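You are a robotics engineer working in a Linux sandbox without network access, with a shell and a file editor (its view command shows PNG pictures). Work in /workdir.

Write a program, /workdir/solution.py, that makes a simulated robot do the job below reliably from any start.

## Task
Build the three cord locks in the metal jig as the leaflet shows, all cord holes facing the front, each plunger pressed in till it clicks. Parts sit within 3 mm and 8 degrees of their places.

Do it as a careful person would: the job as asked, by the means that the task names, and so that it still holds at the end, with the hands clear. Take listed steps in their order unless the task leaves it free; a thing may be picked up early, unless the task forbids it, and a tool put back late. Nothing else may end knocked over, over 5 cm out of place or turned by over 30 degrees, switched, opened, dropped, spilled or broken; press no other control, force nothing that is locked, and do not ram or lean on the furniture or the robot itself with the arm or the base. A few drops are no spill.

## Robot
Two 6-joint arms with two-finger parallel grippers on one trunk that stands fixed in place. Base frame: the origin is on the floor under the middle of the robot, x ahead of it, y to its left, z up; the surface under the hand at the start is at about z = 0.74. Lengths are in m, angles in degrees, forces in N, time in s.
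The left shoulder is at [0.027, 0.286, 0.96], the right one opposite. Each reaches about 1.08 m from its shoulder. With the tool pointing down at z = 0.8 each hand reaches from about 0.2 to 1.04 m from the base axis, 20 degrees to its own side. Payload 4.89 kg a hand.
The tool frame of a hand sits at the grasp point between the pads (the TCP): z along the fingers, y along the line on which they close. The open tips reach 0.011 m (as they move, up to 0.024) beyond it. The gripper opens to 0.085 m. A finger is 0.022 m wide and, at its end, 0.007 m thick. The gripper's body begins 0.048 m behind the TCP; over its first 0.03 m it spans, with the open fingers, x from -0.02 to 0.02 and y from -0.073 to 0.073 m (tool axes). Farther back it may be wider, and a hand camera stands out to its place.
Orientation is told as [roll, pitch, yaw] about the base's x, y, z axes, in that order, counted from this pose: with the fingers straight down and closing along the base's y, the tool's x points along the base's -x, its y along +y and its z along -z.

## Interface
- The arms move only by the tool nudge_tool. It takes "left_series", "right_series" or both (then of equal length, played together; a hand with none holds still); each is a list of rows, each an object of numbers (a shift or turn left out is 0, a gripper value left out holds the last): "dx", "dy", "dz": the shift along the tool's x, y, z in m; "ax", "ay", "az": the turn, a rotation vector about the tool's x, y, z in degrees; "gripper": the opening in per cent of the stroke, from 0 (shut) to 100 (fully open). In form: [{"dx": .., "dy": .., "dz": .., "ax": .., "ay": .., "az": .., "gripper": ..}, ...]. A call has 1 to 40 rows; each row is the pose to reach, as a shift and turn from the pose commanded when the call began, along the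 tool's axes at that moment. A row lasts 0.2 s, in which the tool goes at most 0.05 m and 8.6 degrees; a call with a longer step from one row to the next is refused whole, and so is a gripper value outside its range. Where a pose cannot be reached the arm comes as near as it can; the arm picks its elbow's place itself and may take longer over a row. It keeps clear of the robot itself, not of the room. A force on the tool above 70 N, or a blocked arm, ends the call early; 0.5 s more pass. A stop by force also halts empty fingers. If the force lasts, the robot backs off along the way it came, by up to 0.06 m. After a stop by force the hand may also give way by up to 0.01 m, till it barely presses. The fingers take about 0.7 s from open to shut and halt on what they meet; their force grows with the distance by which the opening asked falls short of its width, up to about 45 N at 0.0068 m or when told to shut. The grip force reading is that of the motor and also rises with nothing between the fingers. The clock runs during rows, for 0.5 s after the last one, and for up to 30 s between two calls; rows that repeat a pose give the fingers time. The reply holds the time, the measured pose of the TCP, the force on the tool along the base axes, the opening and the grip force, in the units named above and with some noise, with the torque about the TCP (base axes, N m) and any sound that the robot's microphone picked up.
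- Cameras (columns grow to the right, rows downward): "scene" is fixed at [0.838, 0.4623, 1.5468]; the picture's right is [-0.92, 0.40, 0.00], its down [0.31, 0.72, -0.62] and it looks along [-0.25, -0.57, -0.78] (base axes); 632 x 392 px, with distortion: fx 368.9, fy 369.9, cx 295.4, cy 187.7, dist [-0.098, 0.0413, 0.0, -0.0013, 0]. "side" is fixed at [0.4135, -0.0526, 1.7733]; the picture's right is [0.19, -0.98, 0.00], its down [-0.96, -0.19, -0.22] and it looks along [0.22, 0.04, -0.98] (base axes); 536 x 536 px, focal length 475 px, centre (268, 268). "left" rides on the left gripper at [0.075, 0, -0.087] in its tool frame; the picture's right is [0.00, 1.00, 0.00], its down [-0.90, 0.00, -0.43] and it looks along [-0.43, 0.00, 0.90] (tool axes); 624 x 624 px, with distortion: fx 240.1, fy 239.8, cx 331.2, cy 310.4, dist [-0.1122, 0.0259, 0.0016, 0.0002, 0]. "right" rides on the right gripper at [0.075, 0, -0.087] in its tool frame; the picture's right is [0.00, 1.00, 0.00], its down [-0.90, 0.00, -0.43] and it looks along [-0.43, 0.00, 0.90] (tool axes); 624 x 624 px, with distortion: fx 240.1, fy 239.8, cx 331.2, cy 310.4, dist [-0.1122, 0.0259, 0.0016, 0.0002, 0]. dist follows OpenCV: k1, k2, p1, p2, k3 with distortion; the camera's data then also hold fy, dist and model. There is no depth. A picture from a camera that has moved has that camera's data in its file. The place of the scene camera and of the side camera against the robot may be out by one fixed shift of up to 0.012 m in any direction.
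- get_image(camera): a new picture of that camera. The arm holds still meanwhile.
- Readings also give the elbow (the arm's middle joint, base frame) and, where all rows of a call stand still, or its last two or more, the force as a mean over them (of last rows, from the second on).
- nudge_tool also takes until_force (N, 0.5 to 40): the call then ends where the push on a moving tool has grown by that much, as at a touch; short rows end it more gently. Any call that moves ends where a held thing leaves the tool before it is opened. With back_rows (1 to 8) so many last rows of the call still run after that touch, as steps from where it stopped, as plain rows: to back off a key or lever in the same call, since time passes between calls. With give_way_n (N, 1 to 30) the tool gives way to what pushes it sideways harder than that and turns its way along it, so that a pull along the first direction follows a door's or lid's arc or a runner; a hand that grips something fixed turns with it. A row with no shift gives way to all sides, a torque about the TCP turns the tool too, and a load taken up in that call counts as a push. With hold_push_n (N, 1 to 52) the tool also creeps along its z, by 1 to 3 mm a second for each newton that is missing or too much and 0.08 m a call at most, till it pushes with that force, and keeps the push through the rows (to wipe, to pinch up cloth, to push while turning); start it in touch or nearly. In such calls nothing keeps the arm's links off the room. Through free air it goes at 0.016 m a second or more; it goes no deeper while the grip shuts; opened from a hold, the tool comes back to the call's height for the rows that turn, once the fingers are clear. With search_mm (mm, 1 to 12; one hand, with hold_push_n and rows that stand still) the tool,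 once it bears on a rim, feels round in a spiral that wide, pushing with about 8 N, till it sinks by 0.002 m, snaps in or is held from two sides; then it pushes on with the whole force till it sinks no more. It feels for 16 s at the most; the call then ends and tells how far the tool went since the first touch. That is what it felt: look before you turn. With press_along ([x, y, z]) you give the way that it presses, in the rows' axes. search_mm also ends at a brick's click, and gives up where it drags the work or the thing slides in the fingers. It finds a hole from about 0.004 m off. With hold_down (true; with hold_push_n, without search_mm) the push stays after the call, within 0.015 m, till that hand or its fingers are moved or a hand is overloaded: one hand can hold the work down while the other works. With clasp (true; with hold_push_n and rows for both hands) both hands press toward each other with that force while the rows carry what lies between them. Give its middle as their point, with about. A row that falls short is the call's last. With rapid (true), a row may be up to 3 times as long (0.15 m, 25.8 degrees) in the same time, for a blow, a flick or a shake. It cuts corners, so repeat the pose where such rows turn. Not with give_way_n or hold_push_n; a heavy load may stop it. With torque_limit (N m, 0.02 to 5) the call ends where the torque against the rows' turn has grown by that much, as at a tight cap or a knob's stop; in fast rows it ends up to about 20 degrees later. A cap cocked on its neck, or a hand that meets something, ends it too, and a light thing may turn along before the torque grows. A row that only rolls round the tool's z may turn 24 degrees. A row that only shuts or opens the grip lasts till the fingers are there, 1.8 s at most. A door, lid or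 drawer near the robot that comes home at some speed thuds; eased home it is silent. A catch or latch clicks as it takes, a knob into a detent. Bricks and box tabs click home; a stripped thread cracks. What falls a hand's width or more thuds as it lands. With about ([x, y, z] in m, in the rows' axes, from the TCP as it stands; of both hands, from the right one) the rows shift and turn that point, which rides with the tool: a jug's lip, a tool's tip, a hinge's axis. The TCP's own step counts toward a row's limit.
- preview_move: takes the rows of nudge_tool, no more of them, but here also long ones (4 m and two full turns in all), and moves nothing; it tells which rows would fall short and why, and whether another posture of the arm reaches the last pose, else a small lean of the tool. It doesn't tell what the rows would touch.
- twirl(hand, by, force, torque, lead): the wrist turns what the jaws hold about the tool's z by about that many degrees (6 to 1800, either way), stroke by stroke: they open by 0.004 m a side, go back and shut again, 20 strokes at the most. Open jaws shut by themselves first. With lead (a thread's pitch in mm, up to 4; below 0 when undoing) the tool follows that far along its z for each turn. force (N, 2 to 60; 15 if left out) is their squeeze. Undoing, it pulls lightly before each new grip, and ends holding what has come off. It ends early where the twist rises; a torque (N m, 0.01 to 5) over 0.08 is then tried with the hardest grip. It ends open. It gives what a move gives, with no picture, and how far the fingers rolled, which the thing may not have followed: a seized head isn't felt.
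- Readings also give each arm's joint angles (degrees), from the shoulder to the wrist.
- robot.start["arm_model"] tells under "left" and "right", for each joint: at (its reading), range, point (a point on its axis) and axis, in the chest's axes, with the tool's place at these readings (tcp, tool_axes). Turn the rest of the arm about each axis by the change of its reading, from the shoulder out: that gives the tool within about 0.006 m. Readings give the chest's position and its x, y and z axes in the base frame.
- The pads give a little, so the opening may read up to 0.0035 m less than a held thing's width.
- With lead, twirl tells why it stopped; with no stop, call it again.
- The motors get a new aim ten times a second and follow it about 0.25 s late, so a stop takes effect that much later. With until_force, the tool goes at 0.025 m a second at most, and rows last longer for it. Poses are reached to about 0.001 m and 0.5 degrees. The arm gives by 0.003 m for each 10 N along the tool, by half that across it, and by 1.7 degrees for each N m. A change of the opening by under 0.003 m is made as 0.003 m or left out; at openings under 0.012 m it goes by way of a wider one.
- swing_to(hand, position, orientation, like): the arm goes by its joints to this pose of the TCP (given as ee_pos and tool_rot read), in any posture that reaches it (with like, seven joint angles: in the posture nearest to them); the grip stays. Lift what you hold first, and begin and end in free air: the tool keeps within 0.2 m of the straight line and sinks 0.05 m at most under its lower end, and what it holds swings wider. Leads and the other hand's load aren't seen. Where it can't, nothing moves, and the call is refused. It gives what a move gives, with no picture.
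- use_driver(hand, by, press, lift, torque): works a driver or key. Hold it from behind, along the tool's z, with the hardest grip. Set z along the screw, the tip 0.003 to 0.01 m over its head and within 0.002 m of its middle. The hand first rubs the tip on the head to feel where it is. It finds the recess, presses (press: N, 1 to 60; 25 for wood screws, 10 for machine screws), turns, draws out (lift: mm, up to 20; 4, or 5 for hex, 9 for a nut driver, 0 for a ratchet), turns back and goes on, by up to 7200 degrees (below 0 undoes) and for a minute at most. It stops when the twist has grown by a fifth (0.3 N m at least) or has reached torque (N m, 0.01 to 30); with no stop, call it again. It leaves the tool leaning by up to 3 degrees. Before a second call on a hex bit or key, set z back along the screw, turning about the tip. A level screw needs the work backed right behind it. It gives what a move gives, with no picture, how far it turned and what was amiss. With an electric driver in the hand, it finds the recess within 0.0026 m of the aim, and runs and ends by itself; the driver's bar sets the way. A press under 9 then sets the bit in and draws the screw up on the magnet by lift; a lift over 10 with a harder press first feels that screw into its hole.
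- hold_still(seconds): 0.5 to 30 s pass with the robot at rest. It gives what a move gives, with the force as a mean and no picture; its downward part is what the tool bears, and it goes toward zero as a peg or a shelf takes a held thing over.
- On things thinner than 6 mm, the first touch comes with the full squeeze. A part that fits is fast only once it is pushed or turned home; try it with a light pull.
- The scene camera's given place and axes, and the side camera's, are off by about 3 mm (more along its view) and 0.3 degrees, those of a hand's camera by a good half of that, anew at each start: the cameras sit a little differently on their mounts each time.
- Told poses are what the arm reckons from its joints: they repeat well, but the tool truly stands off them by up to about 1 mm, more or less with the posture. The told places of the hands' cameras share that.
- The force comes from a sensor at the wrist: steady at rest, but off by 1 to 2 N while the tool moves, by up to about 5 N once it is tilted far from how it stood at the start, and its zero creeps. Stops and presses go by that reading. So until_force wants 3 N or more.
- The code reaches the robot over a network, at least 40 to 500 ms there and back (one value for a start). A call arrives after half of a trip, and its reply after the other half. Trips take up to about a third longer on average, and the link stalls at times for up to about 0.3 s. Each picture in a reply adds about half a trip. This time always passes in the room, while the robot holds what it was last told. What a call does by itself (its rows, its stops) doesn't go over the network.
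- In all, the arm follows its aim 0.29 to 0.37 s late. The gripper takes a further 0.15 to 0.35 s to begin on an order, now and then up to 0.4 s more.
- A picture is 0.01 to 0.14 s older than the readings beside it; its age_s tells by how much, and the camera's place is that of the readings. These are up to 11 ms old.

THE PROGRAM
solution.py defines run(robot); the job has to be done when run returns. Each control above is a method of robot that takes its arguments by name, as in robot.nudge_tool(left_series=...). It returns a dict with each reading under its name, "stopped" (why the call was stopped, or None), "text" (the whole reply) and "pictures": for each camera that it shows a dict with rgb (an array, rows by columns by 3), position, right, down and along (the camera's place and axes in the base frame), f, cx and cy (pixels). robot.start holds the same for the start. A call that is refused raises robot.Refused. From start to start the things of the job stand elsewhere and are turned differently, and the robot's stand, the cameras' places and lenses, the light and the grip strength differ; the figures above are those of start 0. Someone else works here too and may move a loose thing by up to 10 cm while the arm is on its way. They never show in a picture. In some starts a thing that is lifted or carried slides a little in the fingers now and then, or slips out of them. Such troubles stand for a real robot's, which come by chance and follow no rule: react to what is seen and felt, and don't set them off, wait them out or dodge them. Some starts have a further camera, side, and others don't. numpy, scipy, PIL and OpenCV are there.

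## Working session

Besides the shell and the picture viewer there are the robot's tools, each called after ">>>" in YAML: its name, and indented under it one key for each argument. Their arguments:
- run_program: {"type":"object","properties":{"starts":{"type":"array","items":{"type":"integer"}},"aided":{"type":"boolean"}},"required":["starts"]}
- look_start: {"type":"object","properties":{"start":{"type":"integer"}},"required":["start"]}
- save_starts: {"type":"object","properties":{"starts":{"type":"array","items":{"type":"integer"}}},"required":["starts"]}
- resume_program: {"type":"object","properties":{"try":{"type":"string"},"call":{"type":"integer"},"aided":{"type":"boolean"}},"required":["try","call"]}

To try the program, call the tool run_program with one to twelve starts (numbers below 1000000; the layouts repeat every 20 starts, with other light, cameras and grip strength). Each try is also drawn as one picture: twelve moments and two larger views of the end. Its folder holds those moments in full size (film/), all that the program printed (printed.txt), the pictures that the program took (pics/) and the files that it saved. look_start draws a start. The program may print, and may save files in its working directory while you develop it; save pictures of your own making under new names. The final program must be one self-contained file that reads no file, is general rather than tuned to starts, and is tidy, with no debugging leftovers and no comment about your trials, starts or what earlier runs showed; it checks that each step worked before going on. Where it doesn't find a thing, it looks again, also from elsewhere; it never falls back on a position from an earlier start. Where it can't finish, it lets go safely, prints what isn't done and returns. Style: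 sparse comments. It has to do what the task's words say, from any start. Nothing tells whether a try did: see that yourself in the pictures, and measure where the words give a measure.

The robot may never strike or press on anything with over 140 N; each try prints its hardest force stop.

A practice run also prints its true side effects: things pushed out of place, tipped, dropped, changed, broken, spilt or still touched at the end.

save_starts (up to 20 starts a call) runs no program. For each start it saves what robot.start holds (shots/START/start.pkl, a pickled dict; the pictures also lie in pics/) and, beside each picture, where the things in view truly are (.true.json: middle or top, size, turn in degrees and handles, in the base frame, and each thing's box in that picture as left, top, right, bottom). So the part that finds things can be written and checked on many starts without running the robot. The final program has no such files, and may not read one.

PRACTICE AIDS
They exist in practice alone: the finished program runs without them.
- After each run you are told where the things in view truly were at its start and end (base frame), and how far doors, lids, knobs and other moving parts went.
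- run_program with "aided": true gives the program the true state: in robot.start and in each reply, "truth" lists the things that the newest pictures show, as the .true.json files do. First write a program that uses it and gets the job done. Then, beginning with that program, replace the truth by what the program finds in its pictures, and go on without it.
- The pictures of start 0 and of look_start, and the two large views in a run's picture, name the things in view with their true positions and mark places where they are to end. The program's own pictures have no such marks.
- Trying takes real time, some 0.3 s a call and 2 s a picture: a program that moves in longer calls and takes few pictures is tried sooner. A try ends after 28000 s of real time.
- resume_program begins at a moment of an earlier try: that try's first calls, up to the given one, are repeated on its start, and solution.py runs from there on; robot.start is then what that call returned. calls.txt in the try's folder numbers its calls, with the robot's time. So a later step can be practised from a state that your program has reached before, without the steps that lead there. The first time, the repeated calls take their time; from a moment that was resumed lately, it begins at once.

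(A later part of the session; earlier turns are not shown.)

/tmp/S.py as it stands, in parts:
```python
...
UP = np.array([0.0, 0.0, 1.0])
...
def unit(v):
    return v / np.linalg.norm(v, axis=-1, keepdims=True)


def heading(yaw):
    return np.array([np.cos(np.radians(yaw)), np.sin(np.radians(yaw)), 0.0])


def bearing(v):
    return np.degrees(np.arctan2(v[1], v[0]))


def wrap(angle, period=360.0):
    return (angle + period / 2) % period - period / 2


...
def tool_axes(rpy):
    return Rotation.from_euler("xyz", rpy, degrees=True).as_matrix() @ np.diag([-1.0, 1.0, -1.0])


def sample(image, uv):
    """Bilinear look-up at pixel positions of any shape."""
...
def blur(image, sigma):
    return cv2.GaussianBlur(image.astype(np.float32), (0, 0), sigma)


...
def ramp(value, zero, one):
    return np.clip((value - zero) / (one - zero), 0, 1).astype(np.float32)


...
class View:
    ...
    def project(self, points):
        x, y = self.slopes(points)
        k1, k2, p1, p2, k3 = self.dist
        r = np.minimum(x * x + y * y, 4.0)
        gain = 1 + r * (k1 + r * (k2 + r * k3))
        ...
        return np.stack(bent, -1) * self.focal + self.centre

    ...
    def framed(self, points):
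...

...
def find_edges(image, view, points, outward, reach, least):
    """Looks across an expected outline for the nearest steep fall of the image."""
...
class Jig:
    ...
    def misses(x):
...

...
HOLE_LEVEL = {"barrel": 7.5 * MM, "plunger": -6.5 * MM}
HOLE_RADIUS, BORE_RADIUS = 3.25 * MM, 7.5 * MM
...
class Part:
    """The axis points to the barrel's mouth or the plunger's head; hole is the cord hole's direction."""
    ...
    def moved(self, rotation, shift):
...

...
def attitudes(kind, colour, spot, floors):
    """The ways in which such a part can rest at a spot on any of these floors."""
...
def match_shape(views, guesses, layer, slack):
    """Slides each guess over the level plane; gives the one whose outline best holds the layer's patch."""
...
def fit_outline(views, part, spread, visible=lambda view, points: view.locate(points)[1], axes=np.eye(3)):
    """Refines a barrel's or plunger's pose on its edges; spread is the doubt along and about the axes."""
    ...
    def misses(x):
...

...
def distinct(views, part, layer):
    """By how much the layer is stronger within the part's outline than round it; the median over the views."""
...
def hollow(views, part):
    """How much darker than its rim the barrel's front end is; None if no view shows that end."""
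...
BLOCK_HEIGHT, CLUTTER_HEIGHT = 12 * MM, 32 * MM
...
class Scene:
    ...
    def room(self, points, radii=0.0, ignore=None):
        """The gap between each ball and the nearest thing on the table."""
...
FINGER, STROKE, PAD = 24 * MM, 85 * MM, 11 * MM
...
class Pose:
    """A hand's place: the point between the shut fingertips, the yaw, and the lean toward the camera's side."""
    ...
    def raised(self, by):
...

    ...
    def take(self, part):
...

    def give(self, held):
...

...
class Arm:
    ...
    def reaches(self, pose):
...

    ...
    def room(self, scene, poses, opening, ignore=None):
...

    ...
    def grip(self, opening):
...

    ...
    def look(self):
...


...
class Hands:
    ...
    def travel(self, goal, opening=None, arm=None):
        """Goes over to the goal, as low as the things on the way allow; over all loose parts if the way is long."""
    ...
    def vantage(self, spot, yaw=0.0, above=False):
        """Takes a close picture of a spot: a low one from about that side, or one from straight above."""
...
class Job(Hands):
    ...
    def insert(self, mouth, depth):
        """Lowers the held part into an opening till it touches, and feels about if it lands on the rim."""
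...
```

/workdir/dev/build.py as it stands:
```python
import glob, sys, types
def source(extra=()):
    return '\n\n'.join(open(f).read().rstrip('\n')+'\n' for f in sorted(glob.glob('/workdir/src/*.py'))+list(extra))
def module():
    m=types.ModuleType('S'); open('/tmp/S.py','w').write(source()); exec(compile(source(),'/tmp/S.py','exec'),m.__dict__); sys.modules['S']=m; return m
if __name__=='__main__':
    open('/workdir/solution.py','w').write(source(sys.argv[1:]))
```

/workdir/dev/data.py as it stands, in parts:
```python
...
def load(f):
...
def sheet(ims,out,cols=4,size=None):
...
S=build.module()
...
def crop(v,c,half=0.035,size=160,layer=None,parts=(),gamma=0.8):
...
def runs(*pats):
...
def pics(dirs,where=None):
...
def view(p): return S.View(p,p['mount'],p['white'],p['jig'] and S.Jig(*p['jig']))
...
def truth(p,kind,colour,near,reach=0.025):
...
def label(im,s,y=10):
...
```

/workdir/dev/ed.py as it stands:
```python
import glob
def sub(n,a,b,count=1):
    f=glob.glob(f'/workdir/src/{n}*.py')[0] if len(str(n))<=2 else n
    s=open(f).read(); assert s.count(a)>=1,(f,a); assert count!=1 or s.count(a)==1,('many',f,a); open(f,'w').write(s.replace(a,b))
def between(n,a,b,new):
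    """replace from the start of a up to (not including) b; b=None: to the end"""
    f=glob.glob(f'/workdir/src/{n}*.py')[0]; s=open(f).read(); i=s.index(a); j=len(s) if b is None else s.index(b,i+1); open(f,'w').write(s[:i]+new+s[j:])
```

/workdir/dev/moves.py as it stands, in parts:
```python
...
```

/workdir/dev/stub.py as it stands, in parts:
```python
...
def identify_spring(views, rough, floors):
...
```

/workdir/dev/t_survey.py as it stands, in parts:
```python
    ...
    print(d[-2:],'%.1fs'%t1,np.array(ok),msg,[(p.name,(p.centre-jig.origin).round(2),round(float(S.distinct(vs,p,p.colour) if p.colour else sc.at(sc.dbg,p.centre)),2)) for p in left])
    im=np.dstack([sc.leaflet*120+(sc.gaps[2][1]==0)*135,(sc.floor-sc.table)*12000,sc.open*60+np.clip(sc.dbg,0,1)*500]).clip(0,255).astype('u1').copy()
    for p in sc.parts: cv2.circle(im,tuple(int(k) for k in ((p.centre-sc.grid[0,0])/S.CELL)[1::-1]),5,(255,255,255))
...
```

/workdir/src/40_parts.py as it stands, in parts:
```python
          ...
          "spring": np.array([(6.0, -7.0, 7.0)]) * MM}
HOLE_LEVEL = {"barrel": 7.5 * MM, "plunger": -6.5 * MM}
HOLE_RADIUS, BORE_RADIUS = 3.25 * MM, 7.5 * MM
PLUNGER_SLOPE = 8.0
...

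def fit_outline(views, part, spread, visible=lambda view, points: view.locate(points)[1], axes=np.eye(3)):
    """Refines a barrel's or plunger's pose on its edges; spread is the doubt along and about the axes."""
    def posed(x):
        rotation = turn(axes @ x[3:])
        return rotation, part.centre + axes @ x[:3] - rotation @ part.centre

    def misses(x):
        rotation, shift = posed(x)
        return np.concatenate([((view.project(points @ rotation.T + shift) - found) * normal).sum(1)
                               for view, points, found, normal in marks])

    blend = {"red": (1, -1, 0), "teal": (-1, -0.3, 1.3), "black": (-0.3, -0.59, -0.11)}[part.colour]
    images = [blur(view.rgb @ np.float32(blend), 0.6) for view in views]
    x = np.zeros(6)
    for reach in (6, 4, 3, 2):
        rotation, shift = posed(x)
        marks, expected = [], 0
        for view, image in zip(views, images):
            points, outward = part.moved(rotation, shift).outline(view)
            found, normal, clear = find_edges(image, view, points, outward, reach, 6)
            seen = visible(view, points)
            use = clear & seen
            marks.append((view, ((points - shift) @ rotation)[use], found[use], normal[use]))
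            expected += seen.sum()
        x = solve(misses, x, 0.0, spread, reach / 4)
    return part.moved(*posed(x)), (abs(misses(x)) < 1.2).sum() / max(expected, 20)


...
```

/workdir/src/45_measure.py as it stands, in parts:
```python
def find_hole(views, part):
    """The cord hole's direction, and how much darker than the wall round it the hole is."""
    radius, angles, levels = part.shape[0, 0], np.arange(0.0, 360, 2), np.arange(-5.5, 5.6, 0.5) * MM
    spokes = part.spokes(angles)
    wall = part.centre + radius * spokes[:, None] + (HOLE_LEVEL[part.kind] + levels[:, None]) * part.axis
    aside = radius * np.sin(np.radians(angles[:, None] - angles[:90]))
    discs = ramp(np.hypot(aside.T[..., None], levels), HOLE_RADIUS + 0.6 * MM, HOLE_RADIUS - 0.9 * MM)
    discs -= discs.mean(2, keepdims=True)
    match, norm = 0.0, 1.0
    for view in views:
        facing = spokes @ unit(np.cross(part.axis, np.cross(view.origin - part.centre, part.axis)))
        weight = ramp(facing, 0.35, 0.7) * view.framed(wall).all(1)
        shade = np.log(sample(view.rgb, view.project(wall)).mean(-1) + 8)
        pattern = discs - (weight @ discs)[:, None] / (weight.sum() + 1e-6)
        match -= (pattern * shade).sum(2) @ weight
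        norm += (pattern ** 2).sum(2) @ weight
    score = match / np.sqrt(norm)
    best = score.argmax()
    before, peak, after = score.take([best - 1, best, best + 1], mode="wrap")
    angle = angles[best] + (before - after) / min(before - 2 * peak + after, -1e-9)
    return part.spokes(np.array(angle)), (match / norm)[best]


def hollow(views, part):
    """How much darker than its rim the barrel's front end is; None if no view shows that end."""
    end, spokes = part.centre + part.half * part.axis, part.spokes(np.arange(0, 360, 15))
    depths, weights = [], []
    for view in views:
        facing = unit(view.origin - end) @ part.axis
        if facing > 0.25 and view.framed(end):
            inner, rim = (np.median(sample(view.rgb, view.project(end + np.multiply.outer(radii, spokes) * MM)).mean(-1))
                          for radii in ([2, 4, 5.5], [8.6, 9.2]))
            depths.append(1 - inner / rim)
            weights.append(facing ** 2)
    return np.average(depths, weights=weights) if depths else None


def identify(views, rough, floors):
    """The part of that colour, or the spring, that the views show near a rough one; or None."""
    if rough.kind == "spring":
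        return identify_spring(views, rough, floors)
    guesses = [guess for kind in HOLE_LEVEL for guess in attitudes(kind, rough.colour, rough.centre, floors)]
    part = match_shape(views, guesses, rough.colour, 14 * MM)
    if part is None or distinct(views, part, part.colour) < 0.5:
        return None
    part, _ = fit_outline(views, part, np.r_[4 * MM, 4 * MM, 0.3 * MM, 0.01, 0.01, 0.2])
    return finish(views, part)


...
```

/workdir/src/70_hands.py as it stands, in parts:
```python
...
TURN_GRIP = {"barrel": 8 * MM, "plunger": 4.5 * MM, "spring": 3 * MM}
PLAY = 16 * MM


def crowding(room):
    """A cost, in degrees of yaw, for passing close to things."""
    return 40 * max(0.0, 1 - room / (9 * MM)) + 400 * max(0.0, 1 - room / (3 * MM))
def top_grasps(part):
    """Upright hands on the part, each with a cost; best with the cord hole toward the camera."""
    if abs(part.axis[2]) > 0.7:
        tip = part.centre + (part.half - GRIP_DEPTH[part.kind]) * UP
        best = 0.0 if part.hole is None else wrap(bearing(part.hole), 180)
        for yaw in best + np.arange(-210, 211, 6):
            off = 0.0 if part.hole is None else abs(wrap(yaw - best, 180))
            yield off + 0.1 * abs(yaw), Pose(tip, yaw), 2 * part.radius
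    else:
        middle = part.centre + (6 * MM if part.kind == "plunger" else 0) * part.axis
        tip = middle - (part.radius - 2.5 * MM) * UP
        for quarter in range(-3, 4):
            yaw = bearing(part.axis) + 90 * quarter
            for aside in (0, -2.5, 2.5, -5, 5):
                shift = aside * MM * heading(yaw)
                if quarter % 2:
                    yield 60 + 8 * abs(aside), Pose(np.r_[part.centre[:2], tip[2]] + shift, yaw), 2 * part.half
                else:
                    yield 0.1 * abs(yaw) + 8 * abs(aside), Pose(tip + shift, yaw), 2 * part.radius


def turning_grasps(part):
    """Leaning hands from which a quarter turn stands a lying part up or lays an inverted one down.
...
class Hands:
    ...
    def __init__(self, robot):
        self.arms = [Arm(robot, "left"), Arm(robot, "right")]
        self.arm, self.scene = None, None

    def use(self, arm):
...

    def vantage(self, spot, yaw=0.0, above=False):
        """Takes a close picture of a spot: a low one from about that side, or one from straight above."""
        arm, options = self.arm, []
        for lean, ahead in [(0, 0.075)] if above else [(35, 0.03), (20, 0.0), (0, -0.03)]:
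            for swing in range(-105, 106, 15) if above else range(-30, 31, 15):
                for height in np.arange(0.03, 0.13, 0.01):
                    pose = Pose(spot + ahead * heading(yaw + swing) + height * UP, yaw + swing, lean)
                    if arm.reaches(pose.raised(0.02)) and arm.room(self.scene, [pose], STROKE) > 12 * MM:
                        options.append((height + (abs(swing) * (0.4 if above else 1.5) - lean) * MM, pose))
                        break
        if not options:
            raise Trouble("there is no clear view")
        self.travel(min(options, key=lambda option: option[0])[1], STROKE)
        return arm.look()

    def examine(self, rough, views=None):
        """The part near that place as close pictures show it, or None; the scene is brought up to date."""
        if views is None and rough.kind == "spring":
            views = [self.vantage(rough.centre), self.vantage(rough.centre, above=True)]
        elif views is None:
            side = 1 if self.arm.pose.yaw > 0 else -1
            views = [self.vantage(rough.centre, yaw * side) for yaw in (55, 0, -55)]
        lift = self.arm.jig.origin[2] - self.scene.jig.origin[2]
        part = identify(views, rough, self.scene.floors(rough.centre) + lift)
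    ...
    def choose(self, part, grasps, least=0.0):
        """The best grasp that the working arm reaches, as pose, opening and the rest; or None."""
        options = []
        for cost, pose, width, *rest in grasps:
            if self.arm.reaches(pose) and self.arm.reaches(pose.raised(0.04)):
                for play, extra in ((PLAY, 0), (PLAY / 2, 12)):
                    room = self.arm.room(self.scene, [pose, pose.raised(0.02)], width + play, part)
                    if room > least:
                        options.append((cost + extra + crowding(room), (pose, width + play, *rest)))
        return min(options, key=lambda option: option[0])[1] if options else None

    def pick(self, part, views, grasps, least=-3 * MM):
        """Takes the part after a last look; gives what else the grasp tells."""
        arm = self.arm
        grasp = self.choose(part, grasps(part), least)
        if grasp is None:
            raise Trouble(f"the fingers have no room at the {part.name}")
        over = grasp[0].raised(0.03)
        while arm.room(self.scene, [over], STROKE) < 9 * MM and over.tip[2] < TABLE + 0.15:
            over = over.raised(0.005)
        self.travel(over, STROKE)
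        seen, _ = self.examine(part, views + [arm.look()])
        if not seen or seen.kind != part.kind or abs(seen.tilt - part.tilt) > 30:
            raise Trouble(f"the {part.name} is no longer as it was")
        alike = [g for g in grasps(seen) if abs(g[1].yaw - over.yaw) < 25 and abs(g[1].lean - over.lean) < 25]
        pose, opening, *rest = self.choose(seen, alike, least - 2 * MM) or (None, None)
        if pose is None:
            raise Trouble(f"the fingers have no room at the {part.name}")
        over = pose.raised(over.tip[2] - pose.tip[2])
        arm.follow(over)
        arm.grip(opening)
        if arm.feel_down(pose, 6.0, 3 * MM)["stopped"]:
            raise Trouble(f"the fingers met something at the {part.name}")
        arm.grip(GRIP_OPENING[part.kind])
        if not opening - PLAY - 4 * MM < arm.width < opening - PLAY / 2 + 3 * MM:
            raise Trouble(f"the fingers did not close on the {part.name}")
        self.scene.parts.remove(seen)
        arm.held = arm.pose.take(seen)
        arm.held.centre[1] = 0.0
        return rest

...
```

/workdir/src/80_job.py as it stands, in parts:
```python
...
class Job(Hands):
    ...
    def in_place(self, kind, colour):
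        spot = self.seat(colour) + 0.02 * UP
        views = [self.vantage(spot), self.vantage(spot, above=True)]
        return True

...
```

```bash
cd /workdir && sed -i 's/sc.open\*60+np.clip(sc.dbg,0,1)\*500/sc.open*60/' dev/t_survey.py; cat > dev/yaws.py <<'EOF'
import sys; sys.path.insert(0,'/workdir/dev')
from data import *
for d in runs(*sys.argv[1:]):
    H={}
    for f in sorted(glob.glob(d+'/p*.pkl')):
        p=pickle.load(open(f,'rb'))
        for t in p['truth'] or []:
            if 'lock barrel' in t['name'] and abs(t['centre'][2]-0.761)<0.0015 and abs(t['centre'][0]-p['jig'][0][0] if p['jig'] else 1)<0.005:
                h=H.setdefault(t['name'].split()[0],[]); y=int(S.wrap(t['yaw']-90,180))
                if not h or h[-1][1]!=y: h.append((p['step'][0][0]+p['step'][1][0],y))
    print(d[14:],' | '.join(k+' '+' '.join('%s:%d'%x for x in h) for k,h in H.items()))
EOF
python dev/yaws.py '010*' '011*'; python dev/moves.py '011*68' '011*75' | cut -c1-150; grep -B3 -A1 "feel_down<pick.*stopped" runs/011_start76/log.txt | head -5 | cut -c1-190
```

```text
010_start41 red br:1 | black bb:0 | teal bt:0
010_start44 red br:0 | black bb:0 | teal bt:0
010_start45 red br:0 | black bb:1 | teal bt:0
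010_start46 red br:0 | black bb:0 | teal bt:0 st:-1
010_start48 red br:0 | black bb:-42 sb:-39 pb:-38 pb:-37 pb:-36 | teal bt:0
010_start50 red br:0 | black bb:-1 | teal bt:0
010_start55 red br:0 | black bb:1 | teal bt:0
010_start56 red br:0 | black bb:0 | teal bt:0
010_start57 red br:0 | black bb:0 | teal bt:1
010_start63 red br:0 | black bb:0 pb:1 | teal bt:0
011_start62 red br:0 | black bb:0 | teal bt:0
011_start64 red br:0 pr:-1 | black bb:0 | teal bt:0 pt:-1
011_start68 red br:1 pr:3 | black bb:1 pb:-1 | teal bt:1
011_start69 red br:0 pr:-1 | black bb:1 pb:3 | teal bt:0
011_start70 red br:0 sr:-1 pr:-2 | black bb:0 pb:-4 | teal bt:0 st:-1
011_start75 red br:0 sr:-1 | black bb:0 | teal bt:0
011_start76 red br:0 | black bb:0 | teal bt:0
011_start77 red br:-1 pr:0 | black bb:0 | teal bt:0
011_start68 055 black cord lock barrel [506. 220. 756.] tilt 0 ('barrel', 'black') ['vantage', 'examine'] | before: [[574, 182]]
011_start68 093 red cord lock plunger [526. -59. 749.] tilt 82 ('plunger', 'red') ['vantage', 'examine'] | before: [[745, -200]]
011_start68 097 red cord lock plunger [525. -60. 755.] tilt 0 ('plunger', 'red') ['vantage', 'examine'] | before: [[745, -200], [526, -59]]
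011_start75 037 black cord lock barrel [626. 160. 756.] tilt 0 ('barrel', 'black') ['vantage', 'examine'] | before: [[728, 172]]
011_start75 045 teal cord lock barrel [ 562. -101.  756.] tilt 0 ('barrel', 'teal') ['vantage', 'examine'] | before: [[613, -162]]
011_start75 089 bottom stiffener [ 897. -670.  756.] tilt 0 ('plunger', 'red') ['vantage', 'examine'] | before: []
011_start75 093 red cord lock plunger [ 606. -320.  755.] tilt 0 ('plunger', 'red') ['vantage', 'examine'] | before: [[902, -332]]
 366.1 p69 r follow<travel<pick<stand_up rows9 held=None tip [ 730.3 -292.8  771.9] yaw -41.9 lean -0.2 err [ 0.1 -1.1  0. ] w 85.2 F [ 0.1  0.5 -0.3]   
 367.9 p70 r follow<pick<stand_up<fetch rows2 held=None tip [ 730.3 -290.8  771.7] yaw -41.9 lean -0.2 err [-0.   0.7 -0.2] w 85.2 F [ 0.2 -0.1 -0.4]   
 369.8 p70 r grip<pick<stand_up<fetch rows3 held=None tip [ 730.4 -290.7  771.6] yaw -41.9 lean -0.0 err [ 0.1  0.1 -0.1] w 46.4 F [ 0.4  0.  -0.6]   
 372.4 p70 r feel_down<pick<stand_up<fetch rows11 held=None tip [ 730.1 -291.8  749.4] yaw -41.4 lean 0.2 err [-0.2 -0.3  7.6] w 46.4 F [0.2 0.5 0.5] {'until_force': 6.0} stopped in row 10 (
 374.2 p70 r grip<let_go<work_on<build rows3 held=None tip [ 730.1 -291.8  749.4] yaw -41.4 lean 0.2 err [0. 0. 0.] w 56.4 F [-0.2  0.1 -0.3]   
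```

```bash
cd /workdir && python - <<'EOF'
import sys; sys.path.insert(0,'/workdir/dev')
from ed import *
sub(70,'''                    yield 0.1 * abs(yaw) + 8 * abs(aside), Pose(tip + shift, yaw), 2 * part.radius
''','''                    yield 0.1 * abs(yaw) + 8 * abs(aside), Pose(tip + shift, yaw), 2 * part.radius
            if quarter % 2 == 0 and part.kind != "spring":
                yield 100 + 0.1 * abs(yaw), Pose(tip, yaw).raised(BLOCK_HEIGHT - 1.5 * MM), 2 * part.radius
''')
sub(70,'''        self.arm, self.scene = None, None
''','''        self.arm, self.scene, self.misses = None, None, []
''')
sub(70,'''            if self.arm.reaches(pose) and self.arm.reaches(pose.raised(0.04)):
''','''            cost += 300 * sum(abs(wrap(pose.yaw - miss.yaw, 180)) < 15 and np.linalg.norm(pose.tip - miss.tip) < 6 * MM
                              for miss in self.misses)
            if self.arm.reaches(pose) and self.arm.reaches(pose.raised(0.04)):
''')
sub(70,'''        arm.grip(opening)
        if arm.feel_down''','''        arm.grip(opening)
        self.misses.append(pose)
        if arm.feel_down''')
sub(70,'''        self.scene.parts.remove(seen)
''','''        self.misses.pop()
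        self.scene.parts.remove(seen)
''')
between(70,'    def vantage(','        lift = ','''    def vantage(self, spot, yaw=0.0, above=False):
        """A list with a close picture of the spot, a low one from about that side or one from above; or empty."""
        arm, options = self.arm, []
        for cost, lean, ahead in OVERHEAD if above else OBLIQUE:
            for swing in range(-105, 106, 15) if above else range(-30, 31, 15):
                for height in np.arange(0.03, 0.13, 0.01):
                    pose = Pose(spot + ahead * heading(yaw + swing) + height * UP, yaw + swing, lean)
                    if arm.reaches(pose.raised(0.02)) and arm.room(self.scene, [pose], STROKE) > 12 * MM:
                        options.append((cost + height / MM + abs(swing) * (0.4 if above else 1.5), pose))
                        break
        if not options:
            return []
        self.travel(min(options, key=lambda option: option[0])[1], STROKE)
        return [arm.look()]

    def examine(self, rough, views=None):
        """The part near that place as close pictures show it, or None; the scene is brought up to date."""
        if views is None and rough.kind == "spring":
            views = self.vantage(rough.centre) + self.vantage(rough.centre, above=True)
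        elif views is None:
            side = 1 if self.arm.pose.yaw > 0 else -1
            views = [view for yaw in (55, 0, -55) for view in self.vantage(rough.centre, yaw * side)]
''')
sub(70,'PLAY = 16 * MM\n','''PLAY = 16 * MM
# Stances for close pictures: cost, lean, and how far the fingertips are past the spot.
OBLIQUE = [(0, 35, 0.03), (15, 20, 0.0), (30, 35, -0.03), (35, 0, -0.03), (50, 20, -0.06)]
OVERHEAD = [(0, 0, 0.075), (40, -20, 0.035), (60, 0, 0.045)]
''')
sub(80,"views = [self.vantage(spot), self.vantage(spot, above=True)]","views = self.vantage(spot) + self.vantage(spot, above=True)")
EOF
cat > dev/mkexam.py <<'EOF'
import sys; sys.path.insert(0,'/workdir/dev')
from data import *
MM=1e-3
def groups(dirs,want=lambda p:True):
    """examine pictures (with the last look, if any) of each part"""
    for d in dirs:
        g=[]
        for p in pics([d],lambda p:'examine' in p['where'] or 'pick' in p['where']):
            if 'pick' in p['where']:
                if g and want(g[0]): yield g+[p]
                g=[]
            else:
                if g and (np.abs(g[0]['rough'][2]-p['rough'][2]).max()>1e-6 or int(p['file'][-3:])-int(g[-1]['file'][-3:])>1):
                    if want(g[0]): yield g
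                    g=[]
                g.append(p)
def checks(dirs,want=lambda p:True):
    for d in dirs:
        g=[]
        for p in pics([d],lambda p:'in_place' in p['where'] and want(p)):
            g.append(p)
            if len(g)==2: yield g; g=[]
def floors(p,t):
    z=p['jig'][0][2]-0.016
    return z+np.array([0,0.008,0.012]) if t and t['centre'][2]>0.76 else [z]
EOF
cat > /tmp/a.py <<'EOF'
import sys; sys.path.insert(0,'/workdir/dev')
from mkexam import *
ims=[]
for g in groups(runs('011*68','011*70'),lambda p:p['rough'][0]!='spring'):
    g=g+[g[-1]]*(4-len(g))
    for p in g[:4]:
        ims.append(label(crop(view(p),p['rough'][2],0.024,110,gamma=0.7),p['file'][9:]))
sheet(ims,'v/a.png',12)
EOF
python /tmp/a.py
```

```text
(no output)
```

View /workdir/v/a.png

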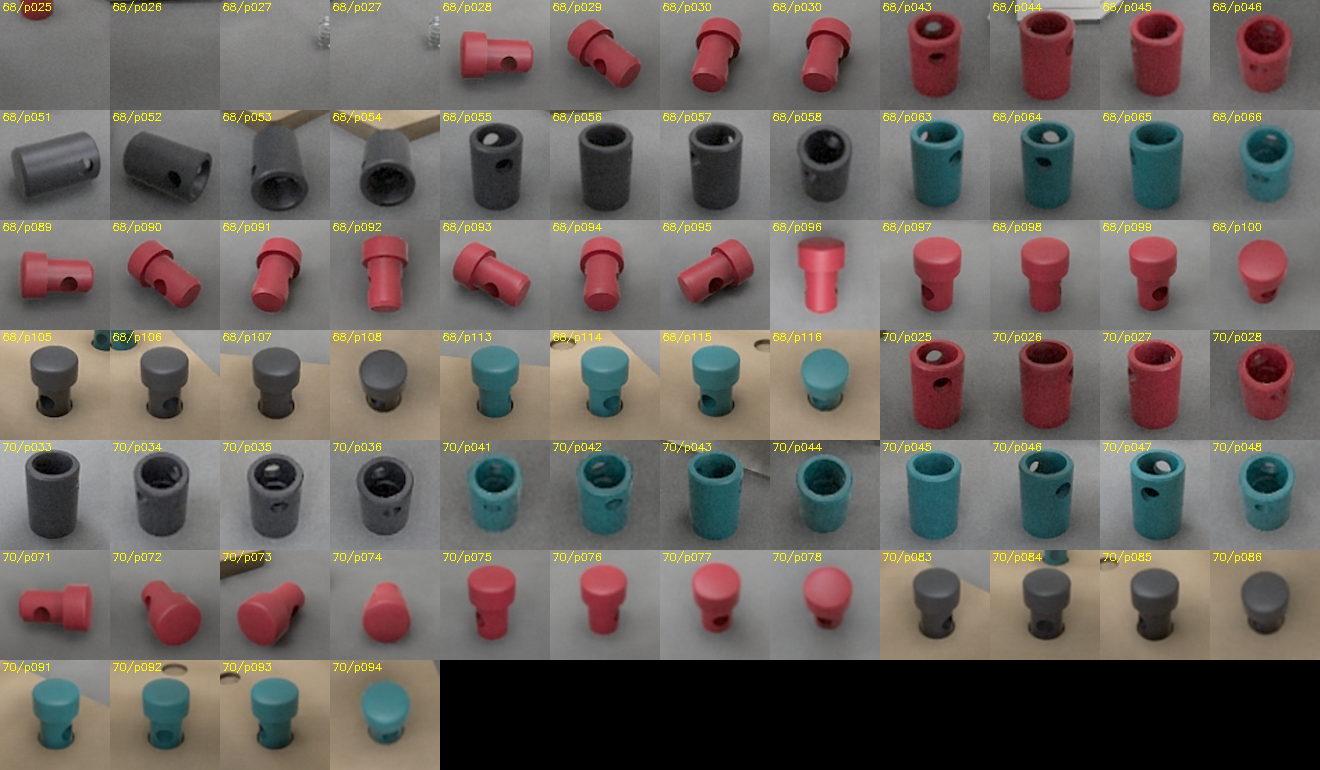

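```bash
cd /workdir && python - <<'EOF'
import sys; sys.path.insert(0,'/workdir/dev')
from ed import *
between(45,'def find_hole','def hollow','''def hole_match(view, part, directions, back):
    """Least-squares sums for a cord hole along each direction: dark in the front wall, or bright in the back wall."""
    radius = BORE_RADIUS if back else part.shape[0, 0]
    eye = view.origin - part.centre
    spokes = part.spokes(np.linspace(-66, 66, 45) + 180 * back, eye)[:, None]
    levels = np.arange(-5.5, 5.6, 0.5)[:, None] * MM
    wall = radius * spokes + (HOLE_LEVEL[part.kind] + levels) * part.axis
    ray = unit(wall - eye)
    facing = abs((ray * spokes).sum(-1, keepdims=True))
    to_top = (part.shape[-1, 2 if back else 1] - wall @ part.axis) / (ray @ part.axis)
    aside = np.linalg.norm(np.cross(wall + ray * to_top[..., None], part.axis), axis=-1)
    bare = aside < BORE_RADIUS - 0.7 * MM if back else (aside > part.radius + 0.5 * MM) | (part.kind == "barrel")
    use = bare & view.framed(part.centre + wall) & (facing[..., 0] > 0.15)
    if use.sum() < 50:
        return np.zeros((2, len(directions)))

    def inside(points):
        off = np.hypot(points @ np.cross(part.axis, directions).T, (points @ part.axis - HOLE_LEVEL[part.kind])[:, None])
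        return ramp(off, HOLE_RADIUS + 0.5 * MM, HOLE_RADIUS - 0.5 * MM)

    deep = inside(wall[use]) * ((0.1 if back else 0.6) + inside((wall + ray * WALL / facing)[use]))
    column, row = np.nonzero(use)
    shading = np.c_[np.eye(len(spokes))[column], row, row ** 2]
    pattern = (deep - shading @ np.linalg.lstsq(shading, deep, rcond=None)[0]) * (1 if back else -1)
    weight = facing[use][:, 0] / np.linalg.norm(eye) * 0.1
    shade = np.log(sample(view.rgb, view.project(part.centre + wall[use])).mean(-1) + 8)
    shade -= shading @ np.linalg.lstsq(shading, shade, rcond=None)[0]
    return np.array([(weight * shade) @ pattern, weight @ pattern ** 2])


def find_hole(views, part, slack=0.0):
    """The part with its cord hole's direction and shifted along its axis to match it, and how clear the hole is."""
    angles, best = np.arange(0.0, 180, 2), (-np.inf, None)
    for shift in np.arange(-slack, slack + 0.1 * MM, 0.5 * MM):
        trial = part.moved(np.eye(3), shift * part.axis)
        match, norm = sum(hole_match(view, trial, trial.spokes(angles), back)
                          for view in views for back in range(1 + (part.kind == "barrel")))
        score = match / np.sqrt(norm + 10)
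        at = score.argmax()
        if score[at] > best[0]:
            before, peak, after = score.take([at - 1, at, at + 1], mode="wrap")
            trial.hole = trial.spokes(angles[at] + (before - after) / min(before - 2 * peak + after, -1e-9))
            best = peak, trial
    return best[::-1]


''')
sub(40,"HOLE_RADIUS, BORE_RADIUS = 3.25 * MM, 7.5 * MM","HOLE_RADIUS, BORE_RADIUS, WALL = 3.25 * MM, 7.5 * MM, 3 * MM")
sub(40,'"plunger": -6.5 * MM','"plunger": -6.0 * MM')
EOF
cat > dev/t_exam.py <<'EOF'
import sys,time; sys.path.insert(0,'/workdir/dev')
from mkexam import *
R={}
for g in groups(runs('011*'),lambda p:p['rough'][0]!='spring'):
    kind,col,c,ax=g[0]['rough']; t=truth(g[-1],kind,col,c)
    if not t or t['tilt']>10 or len(g)<4: continue
    vs=[view(p) for p in g]
    guesses=[q for k in S.HOLE_LEVEL for q in S.attitudes(k,col,c,floors(g[0],t))]
    m=S.match_shape(vs,guesses,col,14*MM)
    f,ag=S.fit_outline(vs,m,np.r_[4*MM,4*MM,0.3*MM,0.002,0.002,0.2])
    h,sc=S.find_hole(vs[:3],f,1.5*MM)
    e=S.wrap(S.bearing(h.hole)-t['yaw']-90,180); tc=np.array(t['centre'])
    R.setdefault((kind,col,g[0]['side']),[]).append(np.r_[(m.centre-tc)*1e3,(f.centre-tc)*1e3,e,sc,(h.centre-f.centre)[2]*1e3,ag])
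    if abs(e)>6 or m.kind!=kind or np.abs(f.centre-tc).max()>1.6*MM: print(g[0]['file'],m.name,R[kind,col,g[0]['side']][-1])
for k,r in sorted(R.items()): r=np.array(r); print(k,len(r),'\n  ',r.mean(0),'\n  ',r.std(0),r[:,7].min().round(2))
EOF
time python dev/t_exam.py
```

```text
011_start69/p095 red plunger [ 0.25  0.65  0.02  0.26  0.89 -0.37 -6.08  0.95  1.5   0.98]
('barrel', 'black', 'left') 7 
   [-0.15  0.44  0.67  0.01  0.11  0.44 -0.18  4.88  1.5   0.94] 
   [0.43 0.91 0.8  0.49 0.85 0.5  1.01 0.87 0.   0.03] 3.22
('barrel', 'black', 'right') 1 
   [-0.3   1.56  0.52  0.48  0.97  0.28 -0.77  6.83  1.5   0.98] 
   [0. 0. 0. 0. 0. 0. 0. 0. 0. 0.] 6.83
('barrel', 'red', 'left') 7 
   [-0.15 -0.17  0.62 -0.04 -0.05  0.73 -0.36  5.51  1.36  0.99] 
   [0.82 0.76 0.78 0.64 0.62 0.44 0.96 0.78 0.23 0.01] 3.89
('barrel', 'red', 'right') 2 
   [-0.48  0.42  0.39 -0.34  0.44  0.35  0.81  5.94  1.5   1.  ] 
   [1.14 0.32 0.12 0.7  0.09 0.11 0.47 0.92 0.   0.  ] 5.02
('barrel', 'teal', 'left') 8 
   [-0.23  0.17  0.72 -0.05  0.21  0.83  0.07  5.48  1.37  0.97] 
   [0.64 0.65 0.76 0.64 0.73 0.46 0.4  2.1  0.22 0.03] 1.41
('barrel', 'teal', 'right') 1 
   [ 0.2   0.56  0.52  0.38  0.47  0.48 -0.22  5.82  1.5   0.98] 
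   [0. 0. 0. 0. 0. 0. 0. 0. 0. 0.] 5.82
('plunger', 'black', 'right') 6 
   [-0.6  -0.05 -0.31 -0.07  0.34 -1.3  -3.52  2.25  1.5   0.72] 
   [0.39 0.31 0.3  0.5  0.39 0.21 1.58 0.25 0.   0.01] 1.84
('plunger', 'red', 'right') 6 
   [ 0.05  0.38 -0.31  0.08  0.32 -0.9  -1.68  2.43  1.5   0.89] 
   [0.27 0.38 0.3  0.33 0.4  0.39 2.33 0.86 0.   0.06] 0.95
('plunger', 'teal', 'right') 6 
   [-0.19  0.45 -0.31  0.28  0.3  -1.13 -2.94  2.53  1.5   0.84] 
   [0.65 0.72 0.3  0.54 0.46 0.24 1.36 0.21 0.   0.01] 2.21
real	0m28.935s
user	0m39.381s
sys	0m0.180s
```

```bash
cd /workdir && cat > /tmp/a.py <<'EOF'
import sys; sys.path.insert(0,'/workdir/dev')
from mkexam import *
ims=[]
want={'68/p043','68/p064','68/p099','68/p115','68/p089','68/p051','68/p105','68/p096'}
for g in groups(runs('011*68'),lambda p:p['rough'][0]!='spring'):
    if not want&{p['file'][9:] for p in g}: continue
    kind,col,c,ax=g[0]['rough']; t=truth(g[-1],kind,col,c)
    vs=[view(p) for p in g]
    m=S.match_shape(vs,[q for q in S.attitudes(kind,col,c,floors(g[0],t))],col,14*MM)
    f,ag=S.fit_outline(vs,m,np.r_[4*MM,4*MM,0.01*MM,0.002,0.002,0.2])
    if t['tilt']<10:
        h,sc=S.find_hole(vs[:3],f,4*MM); print(kind,(h.centre-f.centre)[2]*1e3,f.centre[2],t['centre'])
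    for p,v in zip(g,vs):
        if p['file'][9:] not in want: continue
        L=[f]
        if t['tilt']<10:
            hd=S.heading(t['yaw']+90); hd*=np.sign(hd@(v.origin-f.centre)); a=np.radians(np.arange(0,360,15))[:,None]; s=np.cross(S.UP,hd); r=f.shape[0,0]
            L.append(f.centre+S.HOLE_LEVEL[kind]*S.UP+3.25*MM*(np.cos(a)*s+np.sin(a)*S.UP)+hd*np.sqrt(r*r-(3.25*MM*np.cos(a))**2))
        ims.append(label(crop(v,f.centre,0.021,330,gamma=0.7,parts=L),p['file'][9:]))
sheet(ims,'v/a.png',4)
EOF
python /tmp/a.py
```

```text
barrel 1.4999996121392023 0.7556082182636019 [0.786, 0.13, 0.756]
barrel 1.9999920406819083 0.7556095887158463 [0.481, 0.139, 0.756]
plunger 1.499996377996471 0.7545077406957509 [0.525, -0.06, 0.755]
plunger 1.499997404207476 0.7625080043832506 [0.515, -0.259, 0.763]
plunger 1.4999957047555634 0.7625075194338672 [0.569, -0.233, 0.763]
```

View /workdir/v/a.png

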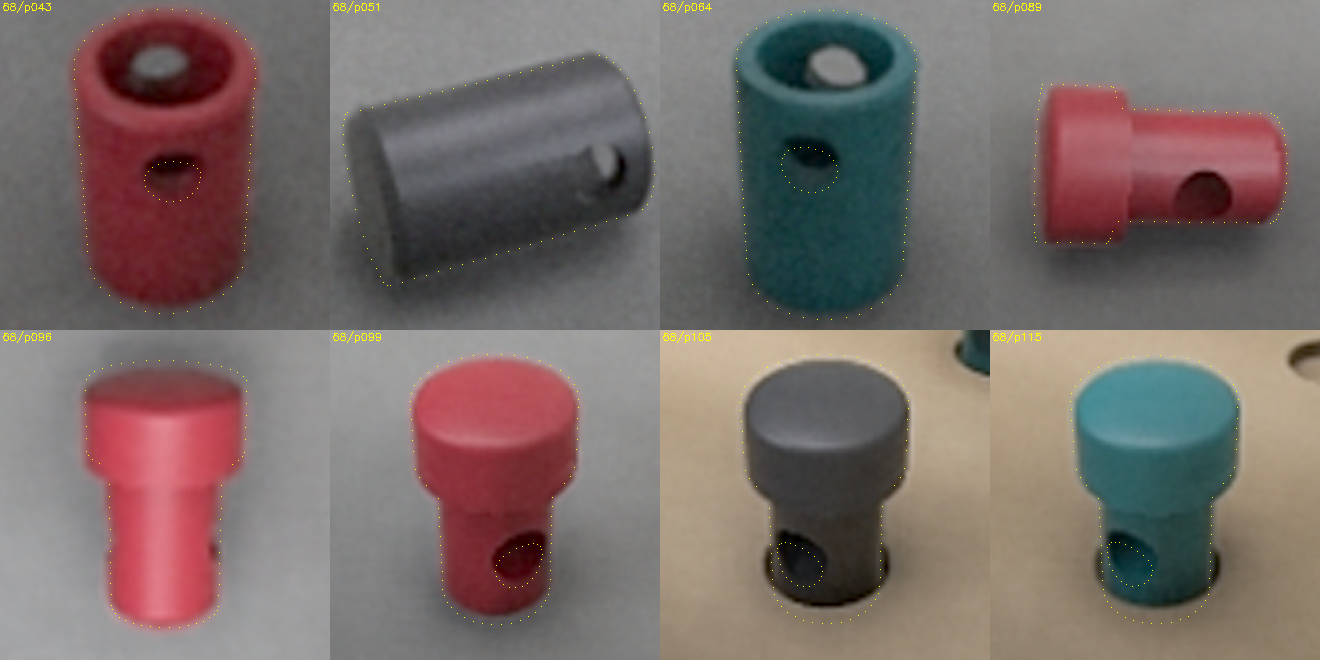

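```bash
cd /workdir && python - <<'EOF'
import sys; sys.path.insert(0,'/workdir/dev')
from ed import *
sub(40,'{"barrel": 7.5 * MM, "plunger": -6.0 * MM}','{"barrel": 9 * MM, "plunger": -4.7 * MM}')
between(45,'def identify(',None,'''def recognise(views, rough, floors):
    guesses = [guess for kind in HOLE_LEVEL for guess in attitudes(kind, rough.colour, rough.centre, floors)]
    part = match_shape(views, guesses, rough.colour, 14 * MM)
    if part is None or distinct(views, part, part.colour) < 0.5:
        return None
    part, _ = fit_outline(views, part, np.r_[4 * MM, 4 * MM, 0.2 * MM, 0.002, 0.002, 0.2])
    if part.kind == "barrel":
        flipped = Part(part.kind, part.colour, part.centre, -part.axis)
        part = max(part, flipped, key=lambda end: hollow(views, end))
    if part.tilt < 40:
        part.hole = find_hole(views, part, 1 * MM)[0].hole
    return part


def identify(views, rough, floors):
    """The part of that colour, or the spring, that the views show near a rough one; or None."""
    return identify_spring(views, rough, floors) if rough.kind == "spring" else recognise(views, rough, floors)


def grip_line(view, pose):
    """Where along the tool's y the picture shows the middle between the fingers."""
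    step = 0.1 * MM
    across, down = np.arange(-260, 261)[:, None] * step, np.arange(-26, 0, 0.5)[:, None, None] * MM
    shade = sample(blur(view.grey, 0.6), view.project(pose.tip + (across * [0, 1, 0] + down * UP + [PAD, 0, 0]) @ pose.axes.T))
    edges = np.sqrt(abs(ndimage.gaussian_filter(shade, (2, 2), order=(0, 1))))
    edges -= edges.mean(1, keepdims=True)
    mirror = cv2.matchTemplate(edges, np.ascontiguousarray(edges[:, ::-1][:, 50:-50]), cv2.TM_CCORR)[0]
    return (mirror.argmax() - 50) * step / 2


def in_hand(view, pose, held):
    """The held part as a picture shows it, or None if its cord hole cannot be made out."""
    held = held.moved(np.eye(3), [0, grip_line(view, pose) - held.centre[1], 0])
    if held.kind == "spring":
        return held
    seen, clarity = find_hole([view], pose.give(held), 3 * MM, hidden=True)
    return pose.take(seen), clarity


def askew(held):
    """How far a held part's cord hole points to the left of the hand's own heading."""
    return 0.0 if held.hole is None else wrap(bearing(tool_axes([0, 0, 0]) @ held.hole), 180)
''')
sub(45,"3 * MM, hidden=True)","3 * MM)")
sub(45,'''is; None if no view shows that end."""''','''is; half-way if no view shows that end."""''')
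sub(45,"if depths else None","if depths else 0.22")
EOF
cat > dev/t_hand.py <<'EOF'
import sys; sys.path.insert(0,'/workdir/dev')
from data import *
kind=sys.argv[1]; MM=1e-3
R=[]
for p in pics(runs(*(sys.argv[2:] or ['009*','01*'])),lambda p:p['held'] and p['held'][0]==kind and p['truth']):
    v=view(p); P=pose(p); H=S.Part(*p['held']); h=P.give(H)
    t=truth(p,kind,h.colour,h.centre)
    if not t or t['tilt']>90: continue
    g,cl=S.in_hand(v,P,H); a=S.wrap(t['yaw']+90-p['yaw'],180)
    R.append((a,S.wrap(S.askew(g)-a,180),cl,*((g.centre-H.centre)*1e3)[1:],list(S.POCKETS).index(h.colour)))
    if abs(R[-1][1])>3.5 or cl<1: print(p['file'],np.round(R[-1],2))
R=np.array(R); np.save('/tmp/R_%s.npy'%kind,R)
for lo,hi in ((0,5),(5,15),(15,25),(25,40),(40,91)):
    r=R[(abs(R[:,0])>=lo)&(abs(R[:,0])<hi)]
    if len(r): print(lo,hi,len(r),'err %.2f +- %.2f  outward %.2f +- %.2f  clarity min %.2f med %.2f dz %.2f +- %.2f'%(r[:,1].mean(),r[:,1].std(),(r[:,1]*np.sign(r[:,0])).mean(),(r[:,1]*np.sign(r[:,0])).std(),r[:,2].min(),np.median(r[:,2]),r[:,4].mean(),r[:,4].std()))
EOF
python dev/t_hand.py plunger & python dev/t_hand.py barrel > /tmp/b.txt; wait; cat /tmp/b.txt
```

```text
009_start40/p061 [-0.1  -4.    1.16 -0.85  0.    0.  ]
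009_start42/p064 [-1.1  -0.28  0.98  0.    0.5   0.  ]
010_start41/p062 [-12.9   -0.51   0.96  -0.3    0.5    0.  ]
010_start41/p063 [-12.7   -1.72   0.88  -0.3   -0.5    0.  ]
010_start41/p069 [-0.3   1.11  0.92  0.05  0.5   1.  ]
010_start41/p075 [-0.9  -1.15  0.94 -0.3   0.5   2.  ]
010_start44/p095 [  0.1  -57.99   0.53   0.2   -1.     2.  ]
010_start45/p065 [-0.2  -2.16  0.91 -0.5   0.    0.  ]
010_start46/p075 [-0.2  -5.09  1.68 -0.35  0.5   1.  ]
010_start46/p076 [-0.2  -3.77  1.6  -0.55  1.    1.  ]
010_start56/p126 [ 0.4  -0.34  0.97 -0.35  0.5   2.  ]
011_start64/p075 [34.   -1.91  0.82  0.7   2.    0.  ]
011_start64/p076 [33.2  -0.61  0.94  0.9   3.    0.  ]
011_start75/p098 [22.8   0.49  0.99 -0.2   1.    0.  ]
0 5 37 err -2.47 +- 9.38  outward -1.06 +- 9.64  clarity min 0.53 med 1.42 dz -0.16 +- 0.68
5 15 6 err 1.31 +- 1.77  outward 0.45 +- 2.15  clarity min 0.88 med 1.27 dz -0.25 +- 0.48
15 25 19 err -0.25 +- 0.96  outward 0.48 +- 0.87  clarity min 0.99 med 1.27 dz 0.16 +- 0.69
25 40 13 err -0.64 +- 1.75  outward -0.53 +- 1.79  clarity min 0.82 med 1.35 dz 0.08 +- 1.21
010_start50/p055 [71.9  78.59  0.37  0.53  3.    2.  ]
0 5 31 err 0.33 +- 0.55  outward -0.19 +- 0.58  clarity min 1.63 med 2.98 dz 0.11 +- 0.69
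5 15 16 err -0.26 +- 0.68  outward 0.53 +- 0.50  clarity min 2.59 med 3.51 dz -0.28 +- 0.68
15 25 24 err 0.51 +- 1.09  outward 0.44 +- 1.12  clarity min 1.61 med 2.78 dz -0.17 +- 0.95
25 40 14 err 0.22 +- 1.92  outward -1.15 +- 1.56  clarity min 1.10 med 1.94 dz 0.04 +- 0.67
40 91 1 err 78.59 +- 0.00  outward 78.59 +- 0.00  clarity min 0.37 med 0.37 dz 3.00 +- 0.00
```

```bash
cd /workdir && python - <<'EOF'
import sys; sys.path.insert(0,'/workdir/dev')
from ed import *
between(45,'def grip_line(','def askew','''def in_hand(view, pose, held):
    """The held part as a picture shows it, or None if its cord hole cannot be made out."""
    if held.kind == "spring":
        return held
    part = pose.give(held)
    levels = np.arange(-11.5, -4, 0.5) * MM
    points = part.centre + levels[:, None] * part.axis
    for reach in (3, 2):
        offsets = []
        for way in (pose.axes[:, 1], -pose.axes[:, 1]):
            flank = points + part.shape[0, 0] * way
            found, _, _ = find_edges(tint(view, part.colour), view, flank, np.tile(way, (len(flank), 1)), reach, 0)
            scale = view.project(flank + MM * pose.axes[:, 1]) - view.project(flank)
            offsets.append(np.median(((found - view.project(flank)) * scale).sum(1) / (scale ** 2).sum(1)) * MM)
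        shift = np.mean(offsets) * pose.axes[:, 1]
        part, points = part.moved(np.eye(3), shift), points + shift
    seen, clarity = find_hole([view], part, 4 * MM)
    return pose.take(seen), clarity


''')
sub(40,'''    blend = {"red": (1, -1, 0), "teal": (-1, -0.3, 1.3), "black": (-0.3, -0.59, -0.11)}[part.colour]
    images = [blur(view.rgb @ np.float32(blend), 0.6) for view in views]
''','''    images = [tint(view, part.colour) for view in views]
''')
sub(40,'def fit_outline(','''def tint(view, colour):
    """The picture as one channel in which that colour is bright."""
    blend = {"red": (1, -1, 0), "teal": (-1, -0.3, 1.3), "black": (-0.3, -0.59, -0.11)}[colour]
    return blur(view.rgb @ np.float32(blend), 0.6)


def fit_outline(''')
EOF
python dev/t_hand.py plunger & python dev/t_hand.py barrel > /tmp/b.txt; wait; cat /tmp/b.txt
```

```text
009_start40/p061 [-0.1   4.81  1.13  0.2  -0.    0.  ]
009_start40/p074 [-16.     3.58   1.36   0.01   1.     2.  ]
009_start42/p064 [-1.1   0.38  0.98  0.09  0.5   0.  ]
009_start42/p076 [-0.3   3.77  1.07  0.5   1.    2.  ]
010_start41/p062 [-12.9   -0.95   0.96  -0.35   0.5    0.  ]
010_start41/p063 [-12.7   -2.65   0.88  -0.44  -0.5    0.  ]
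010_start41/p069 [-0.3  -0.97  0.92 -0.16  0.5   1.  ]
010_start41/p075 [-0.9  -3.36  0.94 -0.59  0.5   2.  ]
010_start44/p082 [ 0.9  -6.82  1.32 -0.15 -0.    0.  ]
010_start45/p065 [-0.2  -0.24  0.91 -0.28 -0.    0.  ]
010_start45/p071 [-0.5  -4.12  1.36 -0.48 -1.    1.  ]
010_start46/p075 [-0.2  -4.82  1.67 -0.32  0.5   1.  ]
010_start55/p068 [-0.1  -4.59  1.43  0.25  0.    0.  ]
010_start56/p126 [ 0.4   1.36  0.97 -0.13  0.5   2.  ]
010_start63/p068 [ 0.   -5.7   2.16 -1.19 -1.5   1.  ]
011_start64/p075 [34.   -4.05  0.81  0.46  2.    0.  ]
011_start64/p076 [33.2  -3.95  0.91  0.46  2.5   0.  ]
011_start64/p083 [34.2  -3.62  1.15 -0.1  -1.5   1.  ]
011_start64/p084 [34.2  -4.71  1.19  0.33 -1.    1.  ]
011_start70/p088 [-31.9   -4.12   1.82   0.76  -1.     1.  ]
011_start75/p098 [22.8   1.18  0.99 -0.11  1.    0.  ]
0 5 37 err -0.87 +- 2.36  outward 0.10 +- 2.32  clarity min 0.91 med 1.42 dz -0.03 +- 0.94
5 15 6 err -0.41 +- 1.38  outward 0.26 +- 1.42  clarity min 0.88 med 1.25 dz -0.25 +- 0.48
15 25 19 err 0.49 +- 1.37  outward -0.57 +- 1.33  clarity min 0.99 med 1.27 dz 0.11 +- 0.66
25 40 13 err -1.28 +- 2.59  outward -1.24 +- 2.61  clarity min 0.81 med 1.35 dz 0.00 +- 1.21
010_start50/p055 [71.9  77.7   0.35  0.97  3.5   2.  ]
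010_start56/p034 [-10.9    6.62   2.61  -0.79  -1.5    1.  ]
011_start62/p037 [ 19.3  -16.65   2.73   1.94   0.5    1.  ]
011_start62/p038 [ 18.5  -10.48   2.99   0.85  -0.5    1.  ]
011_start69/p061 [17.5   5.45  2.6  -0.7  -1.5   1.  ]
011_start69/p062 [17.5   4.62  2.45 -0.79 -1.    1.  ]
011_start75/p041 [18.2   4.79  2.45 -1.08 -2.5   1.  ]
011_start75/p042 [17.7   6.89  2.15 -1.33 -2.    1.  ]
011_start76/p030 [-35.1    8.28   1.67  -0.1    0.5    0.  ]
0 5 31 err 0.31 +- 0.64  outward -0.23 +- 0.65  clarity min 1.62 med 2.98 dz 0.11 +- 0.69
5 15 16 err 0.35 +- 1.80  outward -0.02 +- 1.83  clarity min 2.48 med 3.35 dz -0.31 +- 0.56
15 25 24 err 0.10 +- 4.73  outward 0.29 +- 4.72  clarity min 1.58 med 2.44 dz -0.46 +- 1.08
25 40 14 err 0.68 +- 2.76  outward -1.48 +- 2.43  clarity min 1.10 med 1.92 dz -0.00 +- 0.60
40 91 1 err 77.70 +- 0.00  outward 77.70 +- 0.00  clarity min 0.35 med 0.35 dz 3.50 +- 0.00
```

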